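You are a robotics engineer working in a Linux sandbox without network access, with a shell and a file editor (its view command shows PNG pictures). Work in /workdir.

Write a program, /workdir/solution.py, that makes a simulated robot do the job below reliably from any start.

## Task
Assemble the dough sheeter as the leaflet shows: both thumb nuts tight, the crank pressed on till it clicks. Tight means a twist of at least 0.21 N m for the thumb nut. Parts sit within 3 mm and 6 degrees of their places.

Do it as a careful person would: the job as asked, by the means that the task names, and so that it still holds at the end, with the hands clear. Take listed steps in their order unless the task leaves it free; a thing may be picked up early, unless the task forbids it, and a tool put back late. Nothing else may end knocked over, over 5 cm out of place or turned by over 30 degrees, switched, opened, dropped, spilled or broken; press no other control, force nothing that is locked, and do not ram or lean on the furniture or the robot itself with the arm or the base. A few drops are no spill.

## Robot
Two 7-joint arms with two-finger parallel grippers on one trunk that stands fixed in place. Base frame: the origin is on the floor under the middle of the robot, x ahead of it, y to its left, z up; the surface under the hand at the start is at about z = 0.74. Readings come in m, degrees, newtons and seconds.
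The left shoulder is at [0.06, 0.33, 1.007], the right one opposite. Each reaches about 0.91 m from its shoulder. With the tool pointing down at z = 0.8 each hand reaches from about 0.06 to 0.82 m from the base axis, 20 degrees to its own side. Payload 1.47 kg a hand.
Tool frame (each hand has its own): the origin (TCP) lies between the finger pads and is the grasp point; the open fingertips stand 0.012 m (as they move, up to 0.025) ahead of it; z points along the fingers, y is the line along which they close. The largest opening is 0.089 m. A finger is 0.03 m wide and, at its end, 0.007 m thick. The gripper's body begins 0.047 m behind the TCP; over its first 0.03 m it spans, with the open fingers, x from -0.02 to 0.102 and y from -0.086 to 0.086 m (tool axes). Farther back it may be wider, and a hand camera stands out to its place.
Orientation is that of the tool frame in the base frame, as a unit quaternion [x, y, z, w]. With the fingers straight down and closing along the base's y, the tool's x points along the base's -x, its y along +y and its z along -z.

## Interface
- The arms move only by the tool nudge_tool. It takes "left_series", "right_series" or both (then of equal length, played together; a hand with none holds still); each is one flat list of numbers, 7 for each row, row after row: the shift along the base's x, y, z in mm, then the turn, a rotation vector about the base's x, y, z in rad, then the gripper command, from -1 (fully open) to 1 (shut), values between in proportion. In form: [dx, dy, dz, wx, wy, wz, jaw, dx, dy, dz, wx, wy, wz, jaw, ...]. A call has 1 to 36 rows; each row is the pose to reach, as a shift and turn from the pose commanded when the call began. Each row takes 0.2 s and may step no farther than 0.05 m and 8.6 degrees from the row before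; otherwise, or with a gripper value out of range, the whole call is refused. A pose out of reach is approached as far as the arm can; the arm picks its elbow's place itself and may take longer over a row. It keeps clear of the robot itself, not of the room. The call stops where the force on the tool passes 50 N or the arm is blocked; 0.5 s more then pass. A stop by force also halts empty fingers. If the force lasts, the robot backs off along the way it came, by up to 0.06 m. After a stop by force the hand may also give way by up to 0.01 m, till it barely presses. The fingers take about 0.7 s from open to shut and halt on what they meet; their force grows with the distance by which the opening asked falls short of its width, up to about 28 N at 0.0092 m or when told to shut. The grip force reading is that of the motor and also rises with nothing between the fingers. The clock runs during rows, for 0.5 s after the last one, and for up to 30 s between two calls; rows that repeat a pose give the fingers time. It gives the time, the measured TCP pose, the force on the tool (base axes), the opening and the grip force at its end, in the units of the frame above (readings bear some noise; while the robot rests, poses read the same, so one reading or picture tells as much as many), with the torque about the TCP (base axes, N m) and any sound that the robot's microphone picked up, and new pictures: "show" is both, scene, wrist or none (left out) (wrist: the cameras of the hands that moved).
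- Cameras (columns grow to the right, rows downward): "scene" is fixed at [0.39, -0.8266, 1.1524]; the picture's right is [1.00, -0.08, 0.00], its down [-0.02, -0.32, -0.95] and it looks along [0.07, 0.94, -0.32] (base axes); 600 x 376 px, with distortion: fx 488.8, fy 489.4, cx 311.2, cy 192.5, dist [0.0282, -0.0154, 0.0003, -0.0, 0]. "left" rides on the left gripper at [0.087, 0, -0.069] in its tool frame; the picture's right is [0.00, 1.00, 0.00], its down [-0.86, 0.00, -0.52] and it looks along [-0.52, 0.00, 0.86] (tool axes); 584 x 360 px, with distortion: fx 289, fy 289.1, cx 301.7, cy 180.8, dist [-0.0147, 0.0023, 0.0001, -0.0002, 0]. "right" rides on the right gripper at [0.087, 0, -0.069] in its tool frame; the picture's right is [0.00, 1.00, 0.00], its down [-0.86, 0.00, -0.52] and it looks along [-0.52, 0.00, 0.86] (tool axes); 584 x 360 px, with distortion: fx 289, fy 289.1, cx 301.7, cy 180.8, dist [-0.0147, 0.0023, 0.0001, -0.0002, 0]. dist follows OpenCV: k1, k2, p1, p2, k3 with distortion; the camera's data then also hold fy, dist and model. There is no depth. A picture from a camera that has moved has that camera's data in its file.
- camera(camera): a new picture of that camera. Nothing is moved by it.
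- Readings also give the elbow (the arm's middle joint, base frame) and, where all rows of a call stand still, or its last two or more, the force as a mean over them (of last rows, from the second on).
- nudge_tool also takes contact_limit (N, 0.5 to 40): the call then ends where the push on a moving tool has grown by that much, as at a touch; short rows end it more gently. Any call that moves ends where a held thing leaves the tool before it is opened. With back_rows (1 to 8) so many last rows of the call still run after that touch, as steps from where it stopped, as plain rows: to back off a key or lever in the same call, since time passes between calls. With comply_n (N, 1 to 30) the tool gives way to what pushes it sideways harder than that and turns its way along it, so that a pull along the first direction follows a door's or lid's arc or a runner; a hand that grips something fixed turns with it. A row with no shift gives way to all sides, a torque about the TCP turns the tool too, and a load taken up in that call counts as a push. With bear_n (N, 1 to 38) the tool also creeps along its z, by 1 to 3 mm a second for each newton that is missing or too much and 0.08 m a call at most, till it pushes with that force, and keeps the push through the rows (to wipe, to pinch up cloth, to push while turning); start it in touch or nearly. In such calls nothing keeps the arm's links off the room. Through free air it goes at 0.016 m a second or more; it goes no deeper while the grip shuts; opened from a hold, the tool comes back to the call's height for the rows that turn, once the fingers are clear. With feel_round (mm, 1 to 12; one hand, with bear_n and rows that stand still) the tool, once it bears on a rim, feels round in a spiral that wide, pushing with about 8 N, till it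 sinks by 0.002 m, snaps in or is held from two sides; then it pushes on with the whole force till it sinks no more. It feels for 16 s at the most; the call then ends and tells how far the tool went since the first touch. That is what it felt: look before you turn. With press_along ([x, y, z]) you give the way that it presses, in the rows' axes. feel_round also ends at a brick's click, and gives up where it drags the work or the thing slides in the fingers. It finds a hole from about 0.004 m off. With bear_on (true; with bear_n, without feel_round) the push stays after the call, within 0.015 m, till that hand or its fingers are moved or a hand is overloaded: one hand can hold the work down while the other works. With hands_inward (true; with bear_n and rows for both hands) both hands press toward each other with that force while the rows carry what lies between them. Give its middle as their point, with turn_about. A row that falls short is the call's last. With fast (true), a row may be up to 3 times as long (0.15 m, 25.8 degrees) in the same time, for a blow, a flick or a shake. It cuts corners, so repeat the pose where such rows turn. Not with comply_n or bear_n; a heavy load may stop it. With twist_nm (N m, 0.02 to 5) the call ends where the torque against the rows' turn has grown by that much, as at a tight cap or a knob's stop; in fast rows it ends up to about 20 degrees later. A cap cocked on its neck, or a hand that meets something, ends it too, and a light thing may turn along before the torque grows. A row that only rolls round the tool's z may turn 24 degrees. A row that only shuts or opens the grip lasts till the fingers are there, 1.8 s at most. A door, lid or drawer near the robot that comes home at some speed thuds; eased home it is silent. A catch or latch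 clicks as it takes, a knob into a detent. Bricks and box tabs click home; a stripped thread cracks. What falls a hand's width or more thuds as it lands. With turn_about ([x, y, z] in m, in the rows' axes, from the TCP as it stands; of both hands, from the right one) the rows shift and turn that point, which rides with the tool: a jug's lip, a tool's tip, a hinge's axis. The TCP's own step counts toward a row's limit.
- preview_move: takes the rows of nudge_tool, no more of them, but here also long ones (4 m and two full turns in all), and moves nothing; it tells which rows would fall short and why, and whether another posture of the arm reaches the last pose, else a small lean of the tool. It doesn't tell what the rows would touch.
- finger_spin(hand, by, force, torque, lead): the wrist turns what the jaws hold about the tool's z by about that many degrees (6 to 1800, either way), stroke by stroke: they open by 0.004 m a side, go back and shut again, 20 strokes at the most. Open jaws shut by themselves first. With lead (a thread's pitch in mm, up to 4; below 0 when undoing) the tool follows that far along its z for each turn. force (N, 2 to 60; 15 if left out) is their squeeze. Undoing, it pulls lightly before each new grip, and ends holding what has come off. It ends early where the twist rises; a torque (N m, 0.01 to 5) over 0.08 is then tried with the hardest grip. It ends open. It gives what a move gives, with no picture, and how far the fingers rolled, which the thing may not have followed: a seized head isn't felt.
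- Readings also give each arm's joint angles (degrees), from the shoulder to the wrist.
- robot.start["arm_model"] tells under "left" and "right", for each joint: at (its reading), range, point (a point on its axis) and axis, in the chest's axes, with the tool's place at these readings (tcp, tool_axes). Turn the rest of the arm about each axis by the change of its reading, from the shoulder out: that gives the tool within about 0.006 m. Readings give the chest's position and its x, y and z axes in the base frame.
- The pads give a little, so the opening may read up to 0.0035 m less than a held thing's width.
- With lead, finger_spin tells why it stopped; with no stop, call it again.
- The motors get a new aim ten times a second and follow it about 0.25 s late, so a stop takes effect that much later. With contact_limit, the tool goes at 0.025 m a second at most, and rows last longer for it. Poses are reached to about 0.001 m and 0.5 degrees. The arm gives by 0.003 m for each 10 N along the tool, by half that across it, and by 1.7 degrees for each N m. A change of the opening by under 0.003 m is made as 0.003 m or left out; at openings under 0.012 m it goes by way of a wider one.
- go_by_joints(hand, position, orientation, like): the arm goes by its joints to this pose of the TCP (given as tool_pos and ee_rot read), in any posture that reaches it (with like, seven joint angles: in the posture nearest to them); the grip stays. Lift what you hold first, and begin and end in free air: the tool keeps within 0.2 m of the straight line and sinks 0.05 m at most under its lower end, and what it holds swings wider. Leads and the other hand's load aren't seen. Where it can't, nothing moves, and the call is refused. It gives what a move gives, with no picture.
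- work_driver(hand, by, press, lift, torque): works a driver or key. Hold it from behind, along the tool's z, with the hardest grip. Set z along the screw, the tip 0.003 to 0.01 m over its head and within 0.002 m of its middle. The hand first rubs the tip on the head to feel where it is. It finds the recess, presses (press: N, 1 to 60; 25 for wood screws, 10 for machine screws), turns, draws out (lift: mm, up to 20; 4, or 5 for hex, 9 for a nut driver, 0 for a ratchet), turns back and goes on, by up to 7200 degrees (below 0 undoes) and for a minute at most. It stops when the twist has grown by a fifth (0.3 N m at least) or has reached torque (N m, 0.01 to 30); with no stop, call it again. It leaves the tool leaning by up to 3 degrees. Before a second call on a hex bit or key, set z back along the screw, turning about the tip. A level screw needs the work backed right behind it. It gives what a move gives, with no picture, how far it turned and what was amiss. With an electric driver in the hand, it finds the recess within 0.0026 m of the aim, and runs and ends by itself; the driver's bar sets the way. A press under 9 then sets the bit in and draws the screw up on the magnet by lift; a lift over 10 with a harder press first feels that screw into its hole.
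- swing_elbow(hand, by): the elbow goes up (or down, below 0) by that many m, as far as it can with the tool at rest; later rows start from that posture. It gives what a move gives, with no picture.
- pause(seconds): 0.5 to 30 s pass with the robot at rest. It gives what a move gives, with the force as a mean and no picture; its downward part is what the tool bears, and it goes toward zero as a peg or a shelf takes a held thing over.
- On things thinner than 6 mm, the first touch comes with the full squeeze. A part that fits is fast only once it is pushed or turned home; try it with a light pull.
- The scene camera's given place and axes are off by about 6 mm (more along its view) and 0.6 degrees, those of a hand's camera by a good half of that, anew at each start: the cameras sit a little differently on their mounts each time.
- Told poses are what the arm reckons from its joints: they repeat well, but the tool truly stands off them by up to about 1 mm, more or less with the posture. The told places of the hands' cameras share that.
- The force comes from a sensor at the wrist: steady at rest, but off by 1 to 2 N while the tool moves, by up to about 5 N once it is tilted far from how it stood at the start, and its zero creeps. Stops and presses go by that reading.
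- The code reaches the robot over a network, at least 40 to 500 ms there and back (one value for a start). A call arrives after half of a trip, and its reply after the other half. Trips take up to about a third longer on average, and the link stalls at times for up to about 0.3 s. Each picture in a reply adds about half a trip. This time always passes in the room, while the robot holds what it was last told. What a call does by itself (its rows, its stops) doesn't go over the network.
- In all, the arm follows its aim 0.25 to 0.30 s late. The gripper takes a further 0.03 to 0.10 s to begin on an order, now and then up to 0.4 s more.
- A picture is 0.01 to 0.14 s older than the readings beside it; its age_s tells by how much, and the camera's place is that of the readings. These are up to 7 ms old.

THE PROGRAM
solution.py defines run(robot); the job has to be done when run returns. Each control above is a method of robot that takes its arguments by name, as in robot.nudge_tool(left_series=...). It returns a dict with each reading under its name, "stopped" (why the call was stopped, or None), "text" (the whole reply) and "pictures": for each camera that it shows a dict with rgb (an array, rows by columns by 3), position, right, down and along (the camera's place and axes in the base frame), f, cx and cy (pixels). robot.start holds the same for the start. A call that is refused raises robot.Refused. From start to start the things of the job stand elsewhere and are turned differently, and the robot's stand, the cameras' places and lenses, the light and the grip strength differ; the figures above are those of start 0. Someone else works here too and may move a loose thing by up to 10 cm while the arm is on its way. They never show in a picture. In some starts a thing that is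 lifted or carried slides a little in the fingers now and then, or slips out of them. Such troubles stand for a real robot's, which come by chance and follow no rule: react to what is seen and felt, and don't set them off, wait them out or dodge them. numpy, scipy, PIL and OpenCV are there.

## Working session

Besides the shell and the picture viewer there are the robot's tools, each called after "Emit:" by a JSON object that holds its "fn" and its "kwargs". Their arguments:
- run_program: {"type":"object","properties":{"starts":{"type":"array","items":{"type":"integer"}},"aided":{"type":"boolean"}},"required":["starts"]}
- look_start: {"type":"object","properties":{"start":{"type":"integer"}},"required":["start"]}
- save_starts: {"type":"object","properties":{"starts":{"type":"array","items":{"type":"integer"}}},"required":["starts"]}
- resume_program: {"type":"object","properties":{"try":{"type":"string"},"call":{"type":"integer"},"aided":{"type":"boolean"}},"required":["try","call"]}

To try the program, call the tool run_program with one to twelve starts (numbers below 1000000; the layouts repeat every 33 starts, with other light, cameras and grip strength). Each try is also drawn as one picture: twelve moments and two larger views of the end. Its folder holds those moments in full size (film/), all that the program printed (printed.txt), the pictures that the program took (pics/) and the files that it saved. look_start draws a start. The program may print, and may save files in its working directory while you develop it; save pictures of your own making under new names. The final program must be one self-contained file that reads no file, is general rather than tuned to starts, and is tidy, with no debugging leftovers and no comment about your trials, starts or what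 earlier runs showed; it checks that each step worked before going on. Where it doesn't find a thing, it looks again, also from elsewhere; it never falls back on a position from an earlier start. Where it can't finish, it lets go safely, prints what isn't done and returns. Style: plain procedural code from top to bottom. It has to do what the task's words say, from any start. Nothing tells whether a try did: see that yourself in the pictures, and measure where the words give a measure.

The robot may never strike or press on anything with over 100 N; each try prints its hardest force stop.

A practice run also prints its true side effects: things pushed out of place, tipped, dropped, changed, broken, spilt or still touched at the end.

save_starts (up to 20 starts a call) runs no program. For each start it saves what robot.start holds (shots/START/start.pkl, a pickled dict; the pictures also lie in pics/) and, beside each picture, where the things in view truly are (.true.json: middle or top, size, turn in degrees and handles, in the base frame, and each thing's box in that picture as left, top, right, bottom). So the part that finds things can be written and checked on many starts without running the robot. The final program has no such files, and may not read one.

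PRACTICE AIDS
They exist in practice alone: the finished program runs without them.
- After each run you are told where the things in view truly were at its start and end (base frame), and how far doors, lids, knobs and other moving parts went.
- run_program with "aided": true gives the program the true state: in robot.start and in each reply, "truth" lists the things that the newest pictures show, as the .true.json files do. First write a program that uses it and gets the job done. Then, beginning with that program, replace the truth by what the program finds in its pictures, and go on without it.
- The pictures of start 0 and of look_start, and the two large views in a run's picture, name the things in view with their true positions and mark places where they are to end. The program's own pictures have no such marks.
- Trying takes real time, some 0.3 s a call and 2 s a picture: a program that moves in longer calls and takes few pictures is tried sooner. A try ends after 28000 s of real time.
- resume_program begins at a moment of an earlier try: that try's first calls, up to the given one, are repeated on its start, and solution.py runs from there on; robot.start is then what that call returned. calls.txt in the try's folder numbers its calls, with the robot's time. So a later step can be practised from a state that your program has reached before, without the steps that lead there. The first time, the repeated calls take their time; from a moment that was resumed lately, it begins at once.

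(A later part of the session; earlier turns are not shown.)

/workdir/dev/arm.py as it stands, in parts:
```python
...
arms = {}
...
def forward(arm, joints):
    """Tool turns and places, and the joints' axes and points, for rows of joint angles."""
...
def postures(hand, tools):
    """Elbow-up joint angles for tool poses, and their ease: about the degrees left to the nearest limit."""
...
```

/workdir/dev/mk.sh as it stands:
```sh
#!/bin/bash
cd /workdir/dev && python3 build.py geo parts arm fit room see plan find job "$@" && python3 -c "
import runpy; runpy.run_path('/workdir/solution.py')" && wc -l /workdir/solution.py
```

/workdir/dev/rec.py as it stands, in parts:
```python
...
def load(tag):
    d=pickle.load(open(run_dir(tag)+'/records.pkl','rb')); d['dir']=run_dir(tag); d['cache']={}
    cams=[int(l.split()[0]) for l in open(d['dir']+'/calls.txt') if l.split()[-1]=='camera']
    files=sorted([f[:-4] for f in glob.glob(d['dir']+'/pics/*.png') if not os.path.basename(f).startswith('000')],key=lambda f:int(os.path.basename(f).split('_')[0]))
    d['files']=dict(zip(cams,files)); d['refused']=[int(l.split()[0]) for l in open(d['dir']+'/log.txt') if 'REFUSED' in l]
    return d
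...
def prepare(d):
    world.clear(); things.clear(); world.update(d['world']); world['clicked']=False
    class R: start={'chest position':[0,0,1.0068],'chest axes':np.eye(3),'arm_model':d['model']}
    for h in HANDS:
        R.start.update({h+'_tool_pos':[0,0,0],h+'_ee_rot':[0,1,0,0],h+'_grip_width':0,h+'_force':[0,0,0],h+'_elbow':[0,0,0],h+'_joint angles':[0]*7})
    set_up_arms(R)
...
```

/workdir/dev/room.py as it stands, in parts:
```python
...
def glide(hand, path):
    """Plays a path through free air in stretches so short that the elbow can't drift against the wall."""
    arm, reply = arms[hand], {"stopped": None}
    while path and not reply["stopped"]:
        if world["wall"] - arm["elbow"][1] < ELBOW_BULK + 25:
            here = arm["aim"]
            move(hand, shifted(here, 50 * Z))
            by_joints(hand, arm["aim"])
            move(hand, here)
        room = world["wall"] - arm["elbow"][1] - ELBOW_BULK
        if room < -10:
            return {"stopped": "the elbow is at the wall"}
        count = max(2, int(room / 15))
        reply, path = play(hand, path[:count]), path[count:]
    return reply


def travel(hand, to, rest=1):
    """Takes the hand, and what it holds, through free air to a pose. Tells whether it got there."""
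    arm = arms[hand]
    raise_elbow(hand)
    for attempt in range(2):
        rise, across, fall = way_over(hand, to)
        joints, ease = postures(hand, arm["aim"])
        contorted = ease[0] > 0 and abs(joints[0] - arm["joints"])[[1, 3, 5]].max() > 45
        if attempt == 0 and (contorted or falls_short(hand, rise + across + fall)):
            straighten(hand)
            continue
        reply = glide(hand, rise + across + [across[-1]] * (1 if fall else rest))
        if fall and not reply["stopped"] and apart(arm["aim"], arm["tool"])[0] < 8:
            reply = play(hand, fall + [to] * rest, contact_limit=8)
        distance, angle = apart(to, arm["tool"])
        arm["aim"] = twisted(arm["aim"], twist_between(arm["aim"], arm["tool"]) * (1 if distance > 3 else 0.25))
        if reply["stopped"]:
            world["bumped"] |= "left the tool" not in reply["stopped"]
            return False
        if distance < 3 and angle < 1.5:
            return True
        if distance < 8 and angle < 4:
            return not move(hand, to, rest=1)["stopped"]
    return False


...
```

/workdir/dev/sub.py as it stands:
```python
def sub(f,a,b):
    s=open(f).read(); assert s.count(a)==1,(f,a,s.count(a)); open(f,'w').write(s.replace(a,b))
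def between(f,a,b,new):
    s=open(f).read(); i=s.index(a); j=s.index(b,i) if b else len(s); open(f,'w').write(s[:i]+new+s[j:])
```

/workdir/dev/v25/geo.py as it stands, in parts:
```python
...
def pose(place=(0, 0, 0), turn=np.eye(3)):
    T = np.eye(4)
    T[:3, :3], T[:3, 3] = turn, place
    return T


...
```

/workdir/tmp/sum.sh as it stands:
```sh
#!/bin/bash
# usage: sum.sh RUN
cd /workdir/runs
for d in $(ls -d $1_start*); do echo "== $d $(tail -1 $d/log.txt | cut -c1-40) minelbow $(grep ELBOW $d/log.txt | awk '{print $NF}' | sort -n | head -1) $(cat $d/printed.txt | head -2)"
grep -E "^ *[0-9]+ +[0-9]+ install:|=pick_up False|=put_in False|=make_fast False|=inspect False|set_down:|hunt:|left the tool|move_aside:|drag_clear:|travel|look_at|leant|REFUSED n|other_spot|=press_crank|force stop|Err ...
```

Emit:
{"fn": "run_program", "kwargs": {"starts": [116,118,119,123,125,128], "aided": true}}

```text
start 116: the program ran to its end; ended at 1563 s after 679 calls; force stops 0; side effects: none; picture: runs/027_start116/film.png
truly, at the start (base frame, m): bottom bearing middle [0.233, 0.199, 0.757], turned 50.0 degrees; bottom bearing middle [0.312, 0.251, 0.761], turned -76.0 degrees; middle bearing middle [0.578, 0.274, 0.765], turned 102.0 degrees; middle bearing middle [0.387, 0.463, 0.772], turned 89.0 degrees; top bearing middle [0.276, 0.527, 0.751], turned -130.0 degrees; top bearing middle [0.324, 0.46, 0.765], turned -114.0 degrees; white roller middle [0.444, 0.36, 0.779], turned 0.0 degrees; steel roller middle [0.514, 0.349, 0.779], turned 0.0 degrees; feed plate middle [0.425, -0.26, 0.772], turned -90.0 degrees; feed plate middle [0.289, -0.333, 0.77], turned 109.0 degrees; top bridge middle [0.518, -0.22, 0.77], turned -90.0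 degrees; flour duster middle [0.282, 0.303, 0.78], turned -80.0 degrees; thumb nut middle [0.288, 0.114, 0.76], turned -74.0 degrees; thumb nut middle [0.234, 0.116, 0.751], turned -8.0 degrees; crank handle middle [0.303, -0.105, 0.763], turned 0.0 degrees; sheeter frame middle [0.425, 0.08, 0.825], turned -90.0 degrees
truly, at the end (base frame, m): bottom bearing middle [0.425, 0.165, 0.801], turned -90.0 degrees; white roller middle [0.425, 0.08, 0.81], turned 0.0 degrees; feed plate middle [0.484, 0.08, 0.826], turned 90.0 degrees; feed plate middle [0.365, 0.081, 0.826], turned -90.0 degrees; top bridge middle [0.424, 0.081, 0.886], turned 90.0 degrees; flour duster middle [0.424, 0.082, 0.912], turned 53.0 degrees; thumb nut middle [0.445, 0.165, 0.892], turned 132.0 degrees; thumb nut middle [0.404, -0.005, 0.892], turned 14.0 degrees; crank handle middle [0.422, -0.06, 0.822], turned 180.0 degrees

start 118: the program ran to its end; ended at 1504 s after 678 calls; force stops 0; side effects: none; picture: runs/027_start118/film.png
truly, at the start (base frame, m): bottom bearing middle [0.569, 0.179, 0.755], turned 92.0 degrees; bottom bearing middle [0.288, 0.442, 0.761], turned -19.0 degrees; middle bearing middle [0.359, 0.347, 0.772], turned 6.0 degrees; middle bearing middle [0.199, 0.187, 0.751], turned -53.0 degrees; top bearing middle [0.266, 0.234, 0.765], turned 145.0 degrees; top bearing middle [0.371, 0.185, 0.765], turned 24.0 degrees; white roller middle [0.444, 0.31, 0.779], turned 0.0 degrees; steel roller middle [0.514, 0.299, 0.779], turned 0.0 degrees; feed plate middle [0.425, -0.31, 0.772], turned -90.0 degrees; feed plate middle [0.292, -0.358, 0.771], turned 30.0 degrees; top bridge middle [0.518, -0.27, 0.77], turned -90.0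 degrees; flour duster middle [0.279, 0.007, 0.78], turned 84.0 degrees; thumb nut middle [0.318, 0.168, 0.76], turned -83.0 degrees; thumb nut middle [0.503, -0.123, 0.76], turned -38.0 degrees; crank handle middle [0.303, -0.155, 0.763], turned 0.0 degrees; sheeter frame middle [0.425, 0.03, 0.825], turned -90.0 degrees
truly, at the end (base frame, m): middle bearing middle [0.425, 0.116, 0.83], turned -90.0 degrees; middle bearing middle [0.425, -0.055, 0.83], turned 90.0 degrees; white roller middle [0.425, 0.029, 0.81], turned 0.0 degrees; steel roller middle [0.425, 0.02, 0.849], turned -180.0 degrees; feed plate middle [0.484, 0.031, 0.826], turned -90.0 degrees; feed plate middle [0.365, 0.03, 0.826], turned 90.0 degrees; top bridge middle [0.426, 0.03, 0.886], turned 90.0 degrees; flour duster middle [0.426, 0.03, 0.912], turned 177.0 degrees; thumb nut middle [0.404, -0.055, 0.892], turned 64.0 degrees; thumb nut middle [0.445, 0.115, 0.892], turned 173.0 degrees; crank handle middle [0.422, -0.11, 0.822], turned 179.0 degrees

start 119: the program ran to its end; ended at 1583 s after 717 calls; force stops 0; side effects: none; picture: runs/027_start119/film.png
truly, at the start (base frame, m): bottom bearing middle [0.518, 0.389, 0.761], turned 25.0 degrees; bottom bearing middle [0.38, -0.053, 0.756], turned -58.0 degrees; middle bearing middle [0.406, 0.3, 0.772], turned 107.0 degrees; middle bearing middle [0.416, 0.107, 0.772], turned 47.0 degrees; top bearing middle [0.365, 0.209, 0.751], turned 145.0 degrees; top bearing middle [0.406, 0.387, 0.765], turned 136.0 degrees; white roller middle [0.594, 0.26, 0.779], turned 0.0 degrees; steel roller middle [0.664, 0.249, 0.779], turned 0.0 degrees; feed plate middle [0.564, -0.409, 0.771], turned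 86.0 degrees; feed plate middle [0.436, -0.413, 0.77], turned 101.0 degrees; top bridge middle [0.668, -0.32, 0.77], turned -90.0 degrees; flour duster middle [0.404, 0.036, 0.78], turned -16.0 degrees; thumb nut middle [0.535, 0.19, 0.76], turned -64.0 degrees; thumb nut middle [0.542, 0.281, 0.76], turned 4.0 degrees; crank handle middle [0.453, -0.205, 0.763], turned 0.0 degrees; sheeter frame middle [0.575, -0.02, 0.825], turned -90.0 degrees
truly, at the end (base frame, m): bottom bearing middle [0.575, 0.066, 0.801], turned 90.0 degrees; bottom bearing middle [0.575, -0.105, 0.801], turned -91.0 degrees; middle bearing middle [0.575, 0.066, 0.83], turned 90.0 degrees; middle bearing middle [0.576, -0.105, 0.83], turned -90.0 degrees; top bearing middle [0.576, -0.104, 0.863], turned 90.0 degrees; top bearing middle [0.575, 0.066, 0.863], turned 90.0 degrees; white roller middle [0.575, -0.019, 0.81], turned 0.0 degrees; steel roller middle [0.575, -0.029, 0.85], turned -180.0 degrees; feed plate middle [0.635, -0.019, 0.826], turned 90.0 degrees; feed plate middle [0.515, -0.019, 0.826], turned -90.0 degrees; top bridge middle [0.575, -0.019, 0.886], turned -90.0 degrees; flour duster middle [0.576, -0.02, 0.912], turned -76.0 degrees; thumb nut middle [0.595, 0.066, 0.892], turned -170.0 degrees; thumb nut middle [0.555, -0.104, 0.892], turned -115.0 degrees; crank handle middle [0.572, -0.16, 0.822], turned -180.0 degrees

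start 123: the program ran to its end; ended at 1502 s after 675 calls; force stops 0; side effects: none; picture: runs/027_start123/film.png
truly, at the start (base frame, m): bottom bearing middle [0.347, 0.416, 0.761], turned 88.0 degrees; bottom bearing middle [0.232, 0.151, 0.756], turned -42.0 degrees; middle bearing middle [0.32, 0.333, 0.772], turned -72.0 degrees; middle bearing middle [0.35, 0.282, 0.772], turned -94.0 degrees; top bearing middle [0.22, 0.429, 0.751], turned -48.0 degrees; top bearing middle [0.221, 0.505, 0.751], turned 35.0 degrees; white roller middle [0.444, 0.41, 0.779], turned 0.0 degrees; steel roller middle [0.514, 0.399, 0.779], turned 0.0 degrees; feed plate middle [0.425, -0.21, 0.772], turned -90.0 degrees; feed plate middle [0.282, -0.149, 0.77], turned 3.0 degrees; top bridge middle [0.518, -0.17, 0.77], turned -90.0 degrees; flour duster middle [0.256, 0.049, 0.78], turned 64.0 degrees; thumb nut middle [0.269, 0.203, 0.76], turned 119.0 degrees; thumb nut middle [0.234, 0.262, 0.751], turned 125.0 degrees; crank handle middle [0.303, -0.055, 0.763], turned 0.0 degrees; sheeter frame middle [0.425, 0.13, 0.825], turned -90.0 degrees
truly, at the end (base frame, m): bottom bearing middle [0.425, 0.045, 0.801], turned -90.0 degrees; middle bearing middle [0.425, 0.215, 0.83], turned -90.0 degrees; middle bearing middle [0.425, 0.045, 0.83], turned -90.0 degrees; white roller middle [0.425, 0.131, 0.81], turned 0.0 degrees; steel roller middle [0.425, 0.12, 0.85], turned -180.0 degrees; feed plate middle [0.366, 0.13, 0.826], turned -89.0 degrees; feed plate middle [0.485, 0.13, 0.826], turned 90.0 degrees; top bridge middle [0.425, 0.13, 0.886], turned 90.0 degrees; flour duster middle [0.424, 0.13, 0.912], turned -24.0 degrees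; thumb nut middle [0.446, 0.215, 0.892], turned -41.0 degrees; thumb nut middle [0.404, 0.045, 0.892], turned -122.0 degrees; crank handle middle [0.423, -0.01, 0.822], turned -180.0 degrees

start 125: the program ran to its end; ended at 1502 s after 709 calls; force stops 0; side effects: none; picture: runs/027_start125/film.png
truly, at the start (base frame, m): bottom bearing middle [0.378, 0.166, 0.761], turned 70.0 degrees; bottom bearing middle [0.481, 0.43, 0.761], turned -138.0 degrees; middle bearing middle [0.444, 0.354, 0.772], turned -47.0 degrees; middle bearing middle [0.3, 0.281, 0.751], turned -43.0 degrees; top bearing middle [0.421, 0.477, 0.751], turned 115.0 degrees; top bearing middle [0.576, 0.451, 0.759], turned -179.0 degrees; white roller middle [0.544, 0.31, 0.779], turned 0.0 degrees; steel roller middle [0.614, 0.299, 0.779], turned 0.0 degrees; feed plate middle [0.525, -0.31, 0.772], turned -90.0 degrees; feed plate middle [0.403, -0.361, 0.771], turned -152.0 degrees; top bridge middle [0.618, -0.27, 0.77], turned -90.0 degrees; flour duster middle [0.649, -0.094, 0.78], turned -103.0 degrees; thumb nut middle [0.352, 0.218, 0.76], turned -62.0 degrees; thumb nut middle [0.567, -0.127, 0.76], turned -5.0 degrees; crank handle middle [0.403, -0.155, 0.763], turned 0.0 degrees; sheeter frame middle [0.525, 0.03, 0.825], turned -90.0 degrees
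truly, at the end (base frame, m): bottom bearing middle [0.526, -0.055, 0.801], turned 90.0 degrees; middle bearing middle [0.525, 0.116, 0.83], turned -90.0 degrees; middle bearing middle [0.526, -0.055, 0.83], turned -90.0 degrees; top bearing middle [0.525, 0.116, 0.863], turned -90.0 degrees; white roller middle [0.525, 0.03, 0.81], turned 0.0 degrees; steel roller middle [0.526, 0.02, 0.849], turned -180.0 degrees; feed plate middle [0.585, 0.03, 0.826], turned -90.0 degrees; feed plate middle [0.466, 0.031, 0.826], turned -90.0 degrees; top bridge middle [0.525, 0.031, 0.886], turned -90.0 degrees; thumb nut middle [0.505, -0.055, 0.892], turned 160.0 degrees; crank handle middle [0.523, -0.11, 0.822], turned 179.0 degrees

start 128: the program ran to its end; ended at 1768 s after 869 calls; force stops 0; side effects: none; picture: runs/027_start128/film.png
truly, at the start (base frame, m): bottom bearing middle [0.246, -0.044, 0.761], turned -29.0 degrees; bottom bearing middle [0.287, 0.409, 0.761], turned 24.0 degrees; middle bearing middle [0.217, 0.089, 0.757], turned -96.0 degrees; middle bearing middle [0.349, 0.443, 0.772], turned 135.0 degrees; top bearing middle [0.334, 0.178, 0.765], turned 155.0 degrees; top bearing middle [0.249, 0.47, 0.753], turned 110.0 degrees; white roller middle [0.444, 0.31, 0.779], turned 0.0 degrees; steel roller middle [0.514, 0.299, 0.779], turned 0.0 degrees; feed plate middle [0.425, -0.31, 0.772], turned -90.0 degrees; feed plate middle [0.278, -0.271, 0.77], turned 11.0 degrees; top bridge middle [0.518, -0.27, 0.77], turned -90.0 degrees; flour duster middle [0.574, 0.072, 0.768], turned 126.0 degrees; thumb nut middle [0.294, 0.247, 0.76], turned -16.0 degrees; thumb nut middle [0.457, -0.139, 0.76], turned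 -144.0 degrees; crank handle middle [0.303, -0.155, 0.763], turned 0.0 degrees; sheeter frame middle [0.425, 0.03, 0.825], turned -90.0 degrees
truly, at the end (base frame, m): bottom bearing middle [0.425, -0.055, 0.801], turned -90.0 degrees; bottom bearing middle [0.425, 0.115, 0.801], turned 90.0 degrees; middle bearing middle [0.425, -0.055, 0.83], turned -90.0 degrees; middle bearing middle [0.425, 0.116, 0.83], turned -90.0 degrees; top bearing middle [0.425, -0.055, 0.863], turned 90.0 degrees; white roller middle [0.425, 0.03, 0.81], turned -180.0 degrees; steel roller middle [0.425, 0.021, 0.85], turned -180.0 degrees; feed plate middle [0.484, 0.031, 0.826], turned -90.0 degrees; feed plate middle [0.366, 0.03, 0.826], turned 90.0 degrees; top bridge middle [0.425, 0.03, 0.886], turned -90.0 degrees; flour duster middle [0.425, 0.03, 0.912], turned 150.0 degrees; thumb nut middle [0.404, -0.055, 0.892], turned -65.0 degrees; thumb nut middle [0.445, 0.115, 0.892], turned -165.0 degrees; crank handle middle [0.422, -0.11, 0.823], turned -179.0 degrees
```

```bash
cd /workdir/runs; /workdir/tmp/sum.sh 027 420; grep -E "finger_spin" 027_start125/log.txt | cut -c1-260; tail -12 027_start125/log.txt | cut -c1-200
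```

```text
== 027_start116  679 1563 END real 1917.28 cpu 189.87 MB minelbow  
== 027_start118  678 1504 END real 1771.68 cpu 178.27 MB minelbow  
== 027_start119  717 1582 END real 1838.15 cpu 190.01 MB minelbow 111.03 
  bottom bearing: 130:=pick_upFalse 143:=inspectFalse
  top bearing: 331:set_down: 334:LEANT 334:travel 334:other_spot
== 027_start123  675 1502 END real 1737.22 cpu 179.07 MB minelbow  
== 027_start125  709 1502 END real 1777.81 cpu 196.37 MB minelbow  
== 027_start128  869 1768 END real 2131.36 cpu 217.30 MB minelbow  
  middle bearing: 288:=put_inFalse 288:set_down:
  middle bearing: 361:SLIP 361:travel 361:=put_inFalse
  top bearing: 494:SLIP 494:travel 494:=put_inFalse 506:=make_fastFalse 520:=inspectFalse 554:move_aside: 578:set_down:
 579 1028    >> finger_spin fingers rolled: 1070.0 | strokes: 7 right at [20.8 84.3 164.7] F [0.0 0.6 -0.5] w 42.20
 580 1088    >> finger_spin fingers rolled: 900.0 | strokes: 6 right at [20.6 84.6 163.1] F [0.0 0.1 -0.5] w 42.20
 581 1122    >> finger_spin fingers rolled: 206.0 | strokes: 4 | stopped: the twist at the wrist rose to the torque asked for right at [20.5 84.0 162.7] F [0.0 0.4 -0.5] w 42.60
 629 1264    >> finger_spin fingers rolled: 1060.0 | strokes: 7 right at [-20.5 -86.3 163.8] F [0.4 0.4 -0.5] w 42.20
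 630 1324    >> finger_spin fingers rolled: 890.0 | strokes: 6 right at [-20.7 -85.5 161.5] F [0.4 0.4 -0.6] w 42.20
 631 1358    >> finger_spin fingers rolled: 238.0 | strokes: 4 | stopped: the twist at the wrist rose to the torque asked for right at [-20.7 -85.6 161.0] F [0.2 0.5 -0.5] w 42.60
 699 1487   line_up right <0.0 0.0 160.0|0 0 0> -> (<0.0 0.2 172.0|-127 127 0>, 0.00)
 701 1491  =put_in True
 701 1491  release: right
 702 1492   jaws right 45.00 -> 45.20 F [0.3 0.6 -0.5]
 704 1494  =release None
 704 1494  make_fast: flour duster<0.4 0.8 159.8|-0 -0 90>s0.00 <0.0 0.0 160.0|0 0 0>
 707 1496   refind top bridge (707) [-0.6 -0.5 -0.1 -0.0 -0.0 -0.1] 0.53 err[0.2 -1.0 1.1]t0
 707 1496   refind flour duster (707) [1.0 0.5 0.4 -0.5 0.2 0.1] 0.51 err[0.7 -0.3 1.8]t0
 707 1496   see_in_seat right flour duster<1.0 0.5 160.4|-0 0 0>s0.00 <0.0 0.0 160.0|0 0 0> -> <1.0 0.5 160.4|-0 0 0>
 707 1496  =make_fast True
 707 1496 =install True
 709 1502 END real 1777.81 cpu 196.37 MB 435
```

View /workdir/runs/027_start125/film.png

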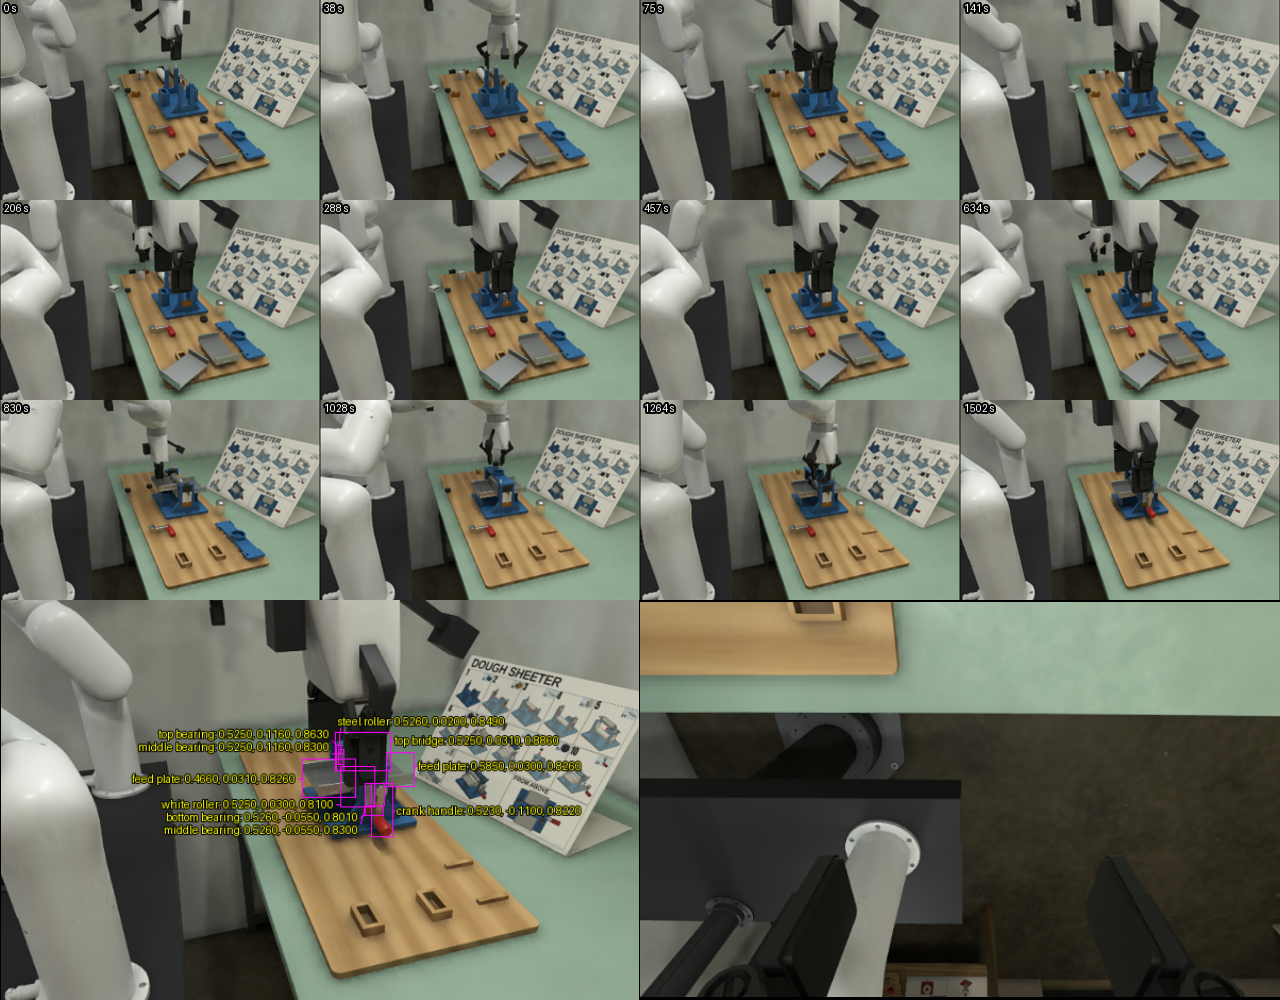

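```bash
cd /workdir/runs; awk '$1>=322 && $1<=345' 027_start119/log.txt | cut -c1-400; cd ../dev; cat > q1.py <<'E'
from rec import *
np.set_printoptions(suppress=True,linewidth=200,precision=0)
d=load(sys.argv[1]); prepare(d); h=sys.argv[4]
fr=d['world']['frame']; print(fr[:3,3],d['world']['wall'])
for n,k,jl,el,jr,er in d['postures']:
    if int(sys.argv[2])<=n<=int(sys.argv[3]):
        j,e=(jl,el) if h=='left' else (jr,er)
        t,p,ax,pts=forward(arms[h],j[None])
        print(n,k,j,'elbow',1000*e,'wrist',pts[0,5],'tool',p[0],'z',(100*t[0][:,2]),'x',100*t[0][:,0],'nominal',postures(h,pose(p[0],t[0]))[0][0])
E
python3 q1.py 27_119 322 342 left
```

```text
 326  568   refind top bearing (326) [-0.1 -0.5 -0.1 -0.1 0.0 -0.1] 0.66 err[-0.1 -0.3 1.2]t90
 329  573   jaws left 0 -> 33.90 F [-0.2 0.5 -0.4]
 329  573   lift_off: left
 331  580   =lift_off True
 331  580  =pick_up True
 331  580  set_down: left <60.0 280.0 12.5|-0 0 180>
 334  585   ELBOW 111.03
 334  585   >>  the left forearm leant on something, up to 26 N | stops so far: 1 | stopped in row 12 (left hand): the arm was blocked (forearm on something outside) left at [-47.0 253.5 112.4] F [-0.5 0.7 -0.3] w 33.90
 334  585   travel left <60.0 300.7 59.6|91 -91 52> -> False
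 334  585   other_spot left (<60.0 280.0 12.5|-0 0 180>) -> <-140.0 -50.0 12.5|0 -0 -60>
 341  606   refind top bearing (341) [-0.4 -0.2 0.4 0.2 -0.1 -0.2] 0.68 err[-0.6 -1.0 0.3]t0
 343  610   >>  TOUCH left at [-156.9 -60.5 28.8] F [0.0 1.3 0.9] w 33.90
 344  611   jaws left 42.00 -> 42.00 F [0.2 1.3 -0.1]
[575. -19. 753.] 602.9264591987727
322 nudge_tool [-15. -15.  44. 150.   2.  45. -44.] elbow [  32.  285. 1300.] wrist [ 300.  185. 1096.] tool [373. 191. 849.] z [  2.  16. -99.] x [ 33. -93. -15.] nominal [ 28. -11.   0. 149. -12.  45. -33.]
323 nudge_tool [  3. -31.  39. 167.  -8.  30. -88.] elbow [ -58.  303. 1279.] wrist [ 201.  192. 1070.] tool [339. 191. 851.] z [ 35.  22. -91.] x [-63. -67. -40.] nominal [ 37. -24.   0. 165. -40.  38. -66.]
324 nudge_tool [  6. -34.  41. 171. -15.  28. -95.] elbow [ -76.  311. 1271.] wrist [ 180.  195. 1059.] tool [330. 190. 850.] z [ 44.  24. -86.] x [-76. -41. -50.] nominal [ 41. -27.   0. 168. -49.  38. -72.]
325 nudge_tool [ -7. -28.  53. 171. -23.  18. -86.] elbow [ -42.  276. 1281.] wrist [ 189.  201. 1027.] tool [330. 191. 811.] z [ 44.  24. -86.] x [-76. -41. -50.] nominal [ 38. -17.   0. 167. -61.  32. -60.]
327 nudge_tool [-14. -25.  56. 171. -31.  14. -81.] elbow [ -23.  264. 1285.] wrist [ 201.  207. 1020.] tool [336. 193. 800.] z [ 44.  23. -87.] x [-77. -40. -50.] nominal [ 36. -14.   0. 166. -66.  29. -57.]
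328 nudge_tool [-43. -23.  78. 168. -46.   5. -70.] elbow [  17.  220. 1280.] wrist [ 229.  217. 1000.] tool [351. 200. 773.] z [ 44.  23. -87.] x [-77. -41. -50.] nominal [ 31.  -4.   0. 163. -80.  25. -46.]
329 nudge_tool [-43. -23.  78. 168. -46.   5. -70.] elbow [  17.  220. 1280.] wrist [ 228.  218. 1000.] tool [350. 201. 772.] z [ 44.  23. -87.] x [-77. -40. -50.] nominal [ 31.  -4.   0. 163. -80.  25. -46.]
330 nudge_tool [-30. -22.  66. 169. -43.  10. -74.] elbow [   7.  243. 1287.] wrist [ 223.  218. 1011.] tool [349. 202. 786.] z [ 44.  23. -87.] x [-77. -40. -50.] nominal [ 31.  -8.   0. 164. -74.  26. -52.]
331 nudge_tool [-85. -19. 107. 150. -47.   8. -81.] elbow [ 101.  218. 1280.] wrist [ 327.  216. 1011.] tool [461. 201. 791.] z [ 44.  23. -87.] x [-77. -41. -50.] nominal [ 21.   6.   0. 147. -74.  23. -62.]
332 swing_elbow [-91. -15. 112. 149. -56.  11. -74.] elbow [ 110.  236. 1285.] wrist [ 335.  218. 1016.] tool [461. 201. 791.] z [ 44.  23. -87.] x [-77. -41. -50.] nominal [ 21.   6.   0. 147. -74.  23. -62.]
334 nudge_tool [-80.  36.  86. 138. -48.  30. -87.] elbow [ 143.  492. 1242.] wrist [ 407.  340. 1067.] tool [528. 234. 865.] z [ 27. -24. -93.] x [-62. -78.   2.] nominal [  10.    1.    0.  140.   29.   23. -144.]
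335 swing_elbow [ -68.    5.   78.  141.   18.   21. -135.] elbow [ 122.  347. 1298.] wrist [ 388.  282. 1077.] tool [529. 234. 866.] z [ 28. -24. -93.] x [-62. -78.   2.] nominal [  10.    1.    0.  140.   30.   23. -144.]
337 nudge_tool [ -56.  -30.   61.  131.   46.   52. -136.] elbow [  30.  201. 1274.] wrist [ 373.  229. 1207.] tool [520. 211. 996.] z [ 32. -19. -93.] x [-45. -89.   2.] nominal [  12.  -14.    0.  134.   10.   40. -111.]
338 nudge_tool [-43. -59.  81. 126.  26.  44.  12.] elbow [ -87.  124. 1164.] wrist [ 236.  -11. 1134.] tool [451.  13. 993.] z [ 65.  27. -71.] x [ 75. -37.  55.] nominal [ 55.  -1.   0. 123. -53.  59.  68.]
339 nudge_tool [-49. -54.  99. 108.  -8.  57.  92.] elbow [ -60.  112. 1170.] wrist [ 195. -121. 1108.] tool [417. -81. 982.] z [ 75.  43. -50.] x [43. 25. 87.] nominal [ 71.  20.   0. 103. -59.  82. 124.]
340 nudge_tool [-57. -68. 114. 109.  -1.  46. 103.] elbow [ -53.   71. 1099.] wrist [ 203. -119.  951.] tool [418. -80. 813.] z [ 75.  43. -50.] x [43. 25. 87.] nominal [ 69.  37.   0. 105. -64.  72. 140.]
342 nudge_tool [-57. -68. 115. 109.  -0.  45. 103.] elbow [ -53.   69. 1095.] wrist [ 203. -119.  943.] tool [418. -80. 805.] z [ 75.  43. -50.] x [43. 25. 87.] nominal [ 69.  38.   0. 104. -64.  72. 141.]
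```

```bash
cd /workdir/dev; export OMP_NUM_THREADS=1 OPENBLAS_NUM_THREADS=1; cat > q10.py <<'E'
from rec import *
np.set_printoptions(suppress=True,linewidth=200,precision=0)
tags=[os.path.basename(p).replace('_start','_') for p in sorted(glob.glob('/workdir/runs/02[3-7]_start*')) if os.path.exists(p+'/records.pkl')]
rows=[]; j3=[]
for tag in tags:
    d=load(tag); w=d['world']['frame'][1,3]+620
    times={int(l.split()[0]):float(l.split()[1]) for l in open(d['dir']+'/calls.txt') if l.split()[0].isdigit()}
    P=d['postures']
    for a,b in zip(P,P[1:]):
        if b[1]=='nudge_tool' and abs(a[2]-b[2]).max()>1:
            rows.append((tag,b[0],w-1000*a[3][1],w-1000*b[3][1],a[2],b[2]))
            j3.append(abs(a[2][2]))
print(len(rows),np.percentile(j3,[50,75,90,95,98,99]))
for lo,hi in ((0,20),(20,40),(40,55),(55,70),(70,200)):
    r=[x for x in rows if lo<=abs(x[4][2])<hi]
    used=np.array([(x[2]-x[3])/max(x[2]-145,30) for x in r]); print(lo,hi,len(r),'share of room used',(100*np.percentile(used,[90,99,100])))
for x in sorted(rows,key=lambda x:-(x[2]-x[3])/max(x[2]-145,30))[:14]: print(x[0],x[1],round(x[2]),round(x[3]),x[4],x[5])
E
python3 q10.py
```

```text
5927 [13. 22. 32. 40. 49. 62.]
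0 20 4226 share of room used [15. 59. 99.]
20 40 1405 share of room used [16. 51. 75.]
40 55 209 share of room used [ 8. 33. 65.]
55 70 41 share of room used [16. 31. 37.]
70 200 46 share of room used [ 61. 121. 124.]
023_76 590 234 123 [ 65. -16. -78. 142.  13.  48. -20.] [ 75. -39. -96. 137.   2.  53. -63.]
027_119 334 365 109 [-91. -15. 112. 149. -56.  11. -74.] [-80.  36.  86. 138. -48.  30. -87.]
025_115 390 625 150 [ 78.  52. -11.  82. -53.  72. 130.] [ 55. -63. -43. 122. -39. 108.  18.]
023_88 114 350 149 [ 38.  19. -12. 112.   4.  50. 114.] [ 33. -47. -30. 129. -22.  94.  10.]
025_126 133 392 157 [ 63.  32. -11.  82.   8.  66. -55.] [ 44. -21. -30. 154. -14.  45. -32.]
026_111 108 505 164 [ 59.  35.  13. 106. -74.  51. 124.] [ 41. -55. -23. 148. -24.  76.  30.]
023_89 691 377 164 [41. 38. 12. 62.  4. 89. 51.] [ 16. -42. -15. 131. -10.  90.   5.]
026_112 117 485 182 [ 61.  44.   2.  85. -43.  44. -88.] [ 36. -38. -10. 144. -11.  66. -22.]
025_130 273 526 191 [ 61.  42.   3.  82.  -3.  56. 125.] [ 35. -48. -29. 133. -21.  91.  21.]
024_84 252 433 186 [ 52.  52.   7.  48. -16.  89. -47.] [ 21. -23. -15. 156.  -9.  60.  -6.]
023_75 76 216 158 [ 24. -18.  17. 134. -12.  63.  90.] [ 27. -36.  -3. 137. -10.  77.  49.]
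026_163 577 504 215 [54. 39.  0. 88.  1. 53. 84.] [ 31. -44. -25. 135. -16.  86.  19.]
023_88 452 357 189 [ 25.  43. -15.  60.  25.  79.  84.] [ 22. -44. -24. 129. -16.  92.   3.]
023_75 270 166 143 [ -33.   15.   18.  134.   58.   70. -146.] [ -35.   23.   20.  133.   58.   63. -151.]
```

```bash
cd /workdir/dev; export OMP_NUM_THREADS=1 OPENBLAS_NUM_THREADS=1; cat > e7.py <<'E'
from sub import *
sub('room.py','''        count = max(2, int(room / 15))
''','''        count = max(2, int(room / (13 + abs(arm["joints"][2]) / 4)))
''')
sub('room.py','''        contorted = ease[0] > 0 and abs(joints[0] - arm["joints"])[[1, 3, 5]].max() > 45
''','''        off = abs(joints[0] - arm["joints"])
        contorted = (ease[0] > 0 and off[[1, 3, 5]].max() > 45) or off[2] > 65
''')
E
python3 e7.py; ./mk.sh dbg
```

```text
2314 /workdir/solution.py
```

Emit:
{"fn": "run_program", "kwargs": {"starts": [132,133,147,200,234,301], "aided": true}}

```text
start 132: the program ran to its end; ended at 1652 s after 728 calls; force stops 0; side effects: none; picture: runs/028_start132/film.png
truly, at the start (base frame, m): bottom bearing middle [0.298, 0.392, 0.761], turned -162.0 degrees; bottom bearing middle [0.295, 0.235, 0.761], turned 139.0 degrees; middle bearing middle [0.28, 0.297, 0.772], turned -145.0 degrees; middle bearing middle [0.229, 0.395, 0.76], turned 164.0 degrees; top bearing middle [0.376, 0.273, 0.765], turned -20.0 degrees; top bearing middle [0.447, 0.526, 0.751], turned 122.0 degrees; white roller middle [0.444, 0.36, 0.779], turned 0.0 degrees; steel roller middle [0.514, 0.349, 0.779], turned 0.0 degrees; feed plate middle [0.425, -0.26, 0.772], turned -90.0 degrees; feed plate middle [0.32, -0.26, 0.772], turned -90.0 degrees; top bridge middle [0.518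, -0.22, 0.77], turned -90.0 degrees; flour duster middle [0.267, 0.01, 0.78], turned -123.0 degrees; thumb nut middle [0.452, -0.083, 0.76], turned -100.0 degrees; thumb nut middle [0.233, 0.106, 0.751], turned 110.0 degrees; crank handle middle [0.303, -0.105, 0.763], turned 0.0 degrees; sheeter frame middle [0.425, 0.08, 0.825], turned -90.0 degrees
truly, at the end (base frame, m): feed plate middle [0.485, 0.079, 0.826], turned 90.0 degrees; feed plate middle [0.366, 0.079, 0.826], turned 90.0 degrees; top bridge middle [0.426, 0.08, 0.886], turned -90.0 degrees; flour duster middle [0.426, 0.081, 0.912], turned 31.0 degrees; thumb nut middle [0.446, 0.165, 0.892], turned -43.0 degrees; thumb nut middle [0.405, -0.005, 0.892], turned 160.0 degrees; crank handle middle [0.422, -0.06, 0.822], turned 180.0 degrees

start 133: the program ran to its end; ended at 1746 s after 785 calls; force stops 0; side effects: none; picture: runs/028_start133/film.png
truly, at the start (base frame, m): bottom bearing middle [0.287, 0.181, 0.761], turned 3.0 degrees; bottom bearing middle [0.291, 0.43, 0.761], turned 139.0 degrees; middle bearing middle [0.224, 0.297, 0.757], turned -83.0 degrees; middle bearing middle [0.405, 0.176, 0.772], turned -103.0 degrees; top bearing middle [0.574, 0.255, 0.753], turned 176.0 degrees; top bearing middle [0.253, 0.346, 0.765], turned 0.0 degrees; white roller middle [0.444, 0.31, 0.779], turned 0.0 degrees; steel roller middle [0.514, 0.299, 0.779], turned 0.0 degrees; feed plate middle [0.419, -0.375, 0.771], turned 89.0 degrees; feed plate middle [0.32, -0.31, 0.772], turned -90.0 degrees; top bridge middle [0.518, -0.27, 0.77], turned -90.0 degrees; flour duster middle [0.273, -0.014, 0.78], turned 61.0 degrees; thumb nut middle [0.338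, 0.236, 0.76], turned -106.0 degrees; thumb nut middle [0.308, 0.058, 0.76], turned -143.0 degrees; crank handle middle [0.303, -0.155, 0.763], turned 0.0 degrees; sheeter frame middle [0.425, 0.03, 0.825], turned -90.0 degrees
truly, at the end (base frame, m): white roller middle [0.424, 0.031, 0.81], turned 0.0 degrees; steel roller middle [0.425, 0.02, 0.85], turned -180.0 degrees; feed plate middle [0.366, 0.031, 0.826], turned -90.0 degrees; feed plate middle [0.484, 0.029, 0.826], turned 90.0 degrees; top bridge middle [0.425, 0.03, 0.886], turned -90.0 degrees; flour duster middle [0.425, 0.03, 0.912], turned -118.0 degrees; thumb nut middle [0.404, -0.055, 0.892], turned -30.0 degrees; thumb nut middle [0.445, 0.115, 0.892], turned 49.0 degrees; crank handle middle [0.422, -0.11, 0.823], turned -179.0 degrees

start 147: the program ran to its end; ended at 1796 s after 684 calls; force stops 0; side effects: none; picture: runs/028_start147/film.png
truly, at the start (base frame, m): bottom bearing middle [0.319, 0.425, 0.761], turned 42.0 degrees; bottom bearing middle [0.408, 0.182, 0.761], turned -13.0 degrees; middle bearing middle [0.315, 0.245, 0.772], turned 58.0 degrees; middle bearing middle [0.302, 0.36, 0.772], turned -144.0 degrees; top bearing middle [0.497, 0.444, 0.765], turned 80.0 degrees; top bearing middle [0.424, 0.374, 0.765], turned -45.0 degrees; white roller middle [0.494, 0.31, 0.779], turned 0.0 degrees; steel roller middle [0.564, 0.299, 0.779], turned 0.0 degrees; feed plate middle [0.475, -0.31, 0.772], turned -90.0 degrees; feed plate middle [0.346, -0.255, 0.77], turned 14.0 degrees; top bridge middle [0.568, -0.27, 0.77], turned -90.0 degrees; flour duster middle [0.525, -0.117, 0.78], turned 111.0 degrees; thumb nut middle [0.585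, -0.113, 0.76], turned 67.0 degrees; thumb nut middle [0.622, -0.02, 0.754], turned -90.0 degrees; crank handle middle [0.353, -0.155, 0.763], turned 0.0 degrees; sheeter frame middle [0.475, 0.03, 0.825], turned -90.0 degrees
truly, at the end (base frame, m): bottom bearing middle [0.475, 0.116, 0.801], turned -90.0 degrees; middle bearing middle [0.475, 0.116, 0.83], turned -90.0 degrees; top bearing middle [0.475, 0.116, 0.863], turned 90.0 degrees; white roller middle [0.475, 0.029, 0.81], turned 0.0 degrees; steel roller middle [0.476, 0.02, 0.85], turned 180.0 degrees; feed plate middle [0.416, 0.031, 0.826], turned -90.0 degrees; feed plate middle [0.535, 0.03, 0.826], turned -90.0 degrees; top bridge middle [0.475, 0.031, 0.886], turned 90.0 degrees; flour duster middle [0.476, 0.032, 0.912], turned -70.0 degrees; thumb nut middle [0.496, 0.115, 0.892], turned 141.0 degrees; thumb nut middle [0.454, -0.055, 0.892], turned 109.0 degrees; crank handle middle [0.472, -0.11, 0.822], turned 180.0 degrees

start 200: the program ran to its end; ended at 1522 s after 702 calls; force stops 0; side effects: none; picture: runs/028_start200/film.png
truly, at the start (base frame, m): bottom bearing middle [0.323, 0.168, 0.751], turned -158.0 degrees; bottom bearing middle [0.38, 0.275, 0.761], turned -100.0 degrees; middle bearing middle [0.479, 0.185, 0.772], turned 178.0 degrees; middle bearing middle [0.5, 0.125, 0.772], turned 12.0 degrees; top bearing middle [0.461, 0.302, 0.765], turned -23.0 degrees; top bearing middle [0.484, 0.407, 0.759], turned 177.0 degrees; white roller middle [0.544, 0.26, 0.779], turned 0.0 degrees; steel roller middle [0.614, 0.249, 0.779], turned 0.0 degrees; feed plate middle [0.525, -0.36, 0.772], turned -90.0 degrees; feed plate middle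 [0.423, -0.423, 0.771], turned 105.0 degrees; top bridge middle [0.618, -0.32, 0.77], turned -90.0 degrees; flour duster middle [0.36, -0.126, 0.78], turned 85.0 degrees; thumb nut middle [0.412, 0.162, 0.76], turned 72.0 degrees; thumb nut middle [0.347, 0.06, 0.76], turned -2.0 degrees; crank handle middle [0.403, -0.205, 0.763], turned 0.0 degrees; sheeter frame middle [0.525, -0.02, 0.825], turned -90.0 degrees
truly, at the end (base frame, m): bottom bearing middle [0.525, -0.105, 0.801], turned 90.0 degrees; bottom bearing middle [0.525, 0.065, 0.801], turned -90.0 degrees; middle bearing middle [0.525, 0.065, 0.83], turned 90.0 degrees; middle bearing middle [0.525, -0.105, 0.83], turned -90.0 degrees; top bearing middle [0.525, -0.105, 0.863], turned -90.0 degrees; white roller middle [0.525, -0.021, 0.81], turned -180.0 degrees; steel roller middle [0.526, -0.03, 0.85], turned -180.0 degrees; feed plate middle [0.585, -0.02, 0.826], turned -90.0 degrees; feed plate middle [0.465, -0.02, 0.826], turned -90.0 degrees; top bridge middle [0.525, -0.019, 0.886], turned 90.0 degrees; flour duster middle [0.526, -0.02, 0.912], turned 24.0 degrees; thumb nut middle [0.546, 0.065, 0.892], turned -64.0 degrees; thumb nut middle [0.505, -0.105, 0.892], turned -161.0 degrees; crank handle middle [0.523, -0.16, 0.822], turned 180.0 degrees

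start 234: the program ran to its end; ended at 1765 s after 727 calls; force stops 0; side effects: none; picture: runs/028_start234/film.png
truly, at the start (base frame, m): bottom bearing middle [0.384, 0.376, 0.757], turned -113.0 degrees; bottom bearing middle [0.509, 0.257, 0.761], turned 146.0 degrees; middle bearing middle [0.588, 0.424, 0.765], turned -14.0 degrees; middle bearing middle [0.489, 0.426, 0.751], turned 52.0 degrees; top bearing middle [0.537, 0.416, 0.759], turned 176.0 degrees; top bearing middle [0.449, 0.17, 0.765], turned 8.0 degrees; white roller middle [0.594, 0.26, 0.779], turned 0.0 degrees; steel roller middle [0.664, 0.249, 0.779], turned 0.0 degrees; feed plate middle [0.575, -0.36, 0.772], turned -90.0 degrees; feed plate middle [0.452, -0.432, 0.77], turned 25.0 degrees; top bridge middle [0.668, -0.32, 0.77], turned -90.0 degrees; flour duster middle [0.636, -0.168, 0.78], turned 95.0 degrees; thumb nut middle [0.385, 0.078, 0.753], turned 101.0 degrees; thumb nut middle [0.725, -0.135, 0.748], turned -169.0 degrees; crank handle middle [0.453, -0.205, 0.763], turned 0.0 degrees; sheeter frame middle [0.575, -0.02, 0.825], turned -90.0 degrees
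truly, at the end (base frame, m): bottom bearing middle [0.575, 0.065, 0.801], turned 90.0 degrees; middle bearing middle [0.575, 0.066, 0.83], turned 90.0 degrees; white roller middle [0.575, -0.02, 0.81], turned 180.0 degrees; steel roller middle [0.576, -0.03, 0.85], turned -180.0 degrees; feed plate middle [0.635, -0.019, 0.826], turned -90.0 degrees; feed plate middle [0.515, -0.019, 0.826], turned 90.0 degrees; top bridge middle [0.575, -0.019, 0.886], turned -90.0 degrees; flour duster middle [0.576, -0.02, 0.912], turned 78.0 degrees; thumb nut middle [0.596, 0.065, 0.892], turned -148.0 degrees; thumb nut middle [0.555, -0.105, 0.892], turned 110.0 degrees; crank handle middle [0.572, -0.16, 0.822], turned 180.0 degrees

start 301: the program ran to its end; ended at 1812 s after 821 calls; force stops 0; side effects: none; picture: runs/028_start301/film.png
truly, at the start (base frame, m): bottom bearing middle [0.682, 0.16, 0.751], turned -37.0 degrees; bottom bearing middle [0.363, 0.347, 0.761], turned 54.0 degrees; middle bearing middle [0.469, 0.395, 0.751], turned -71.0 degrees; middle bearing middle [0.41, 0.241, 0.772], turned -104.0 degrees; top bearing middle [0.353, 0.001, 0.765], turned 65.0 degrees; top bearing middle [0.457, 0.127, 0.765], turned -16.0 degrees; white roller middle [0.544, 0.21, 0.779], turned 0.0 degrees; steel roller middle [0.614, 0.199, 0.779], turned 0.0 degrees; feed plate middle [0.525, -0.41, 0.772], turned -90.0 degrees; feed plate middle [0.412, -0.458, 0.77], turned 2.0 degrees; top bridge middle [0.618, -0.37, 0.77], turned -90.0 degrees; flour duster middle [0.392, -0.175, 0.78], turned 136.0 degrees; thumb nut middle [0.388, 0.056, 0.76], turned -74.0 degrees; thumb nut middle [0.391, 0.116, 0.76], turned 45.0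 degrees; crank handle middle [0.403, -0.255, 0.763], turned 0.0 degrees; sheeter frame middle [0.525, -0.07, 0.825], turned -90.0 degrees
truly, at the end (base frame, m): bottom bearing middle [0.525, -0.155, 0.801], turned -89.0 degrees; bottom bearing middle [0.525, 0.016, 0.801], turned -90.0 degrees; middle bearing middle [0.526, 0.016, 0.83], turned 90.0 degrees; middle bearing middle [0.525, -0.155, 0.83], turned 90.0 degrees; top bearing middle [0.525, -0.155, 0.863], turned -90.0 degrees; white roller middle [0.525, -0.069, 0.81], turned 0.0 degrees; steel roller middle [0.526, -0.08, 0.85], turned 180.0 degrees; feed plate middle [0.584, -0.07, 0.826], turned -90.0 degrees; feed plate middle [0.466, -0.069, 0.826], turned 90.0 degrees; top bridge middle [0.525, -0.07, 0.886], turned -90.0 degrees; flour duster middle [0.526, -0.07, 0.912], turned 87.0 degrees; thumb nut middle [0.546, 0.015, 0.892], turned -23.0 degrees; thumb nut middle [0.505, -0.155, 0.892], turned -65.0 degrees; crank handle middle [0.523, -0.21, 0.823], turned -179.0 degrees
```

```bash
cd /workdir/runs; /workdir/tmp/sum.sh 028 420; for d in 028_*; do echo $d $(grep -c straighten $d/log.txt) $(grep -c "REFUSED" $d/log.txt) $(grep -c "rose to the torque" $d/log.txt) $(grep -c snap $d/log.txt); done
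```

```text
== 028_start132  728 1652 END real 1927.18 cpu 218.10 MB minelbow  
  top bearing: 320:set_down: 345:set_down: 388:move_aside: 410:set_down: 413:SLIP 413:travel
== 028_start133  785 1746 END real 2092.70 cpu 252.45 MB minelbow  
  middle bearing: 200:=pick_upFalse 216:=inspectFalse
== 028_start147  684 1796 END real 2196.82 cpu 303.10 MB minelbow  
  thumb nut: 476:set_down: 496:travel 496:=pick_upFalse
== 028_start200  702 1522 END real 1806.85 cpu 174.28 MB minelbow  
== 028_start234  727 1765 END real 2125.61 cpu 246.76 MB minelbow  
== 028_start301  821 1812 END real 2096.18 cpu 219.38 MB minelbow 140.25 
028_start132 0 0 2 1
028_start133 1 0 2 1
028_start147 1 0 2 1
028_start200 0 0 2 1
028_start234 0 0 2 1
028_start301 0 0 2 1
```

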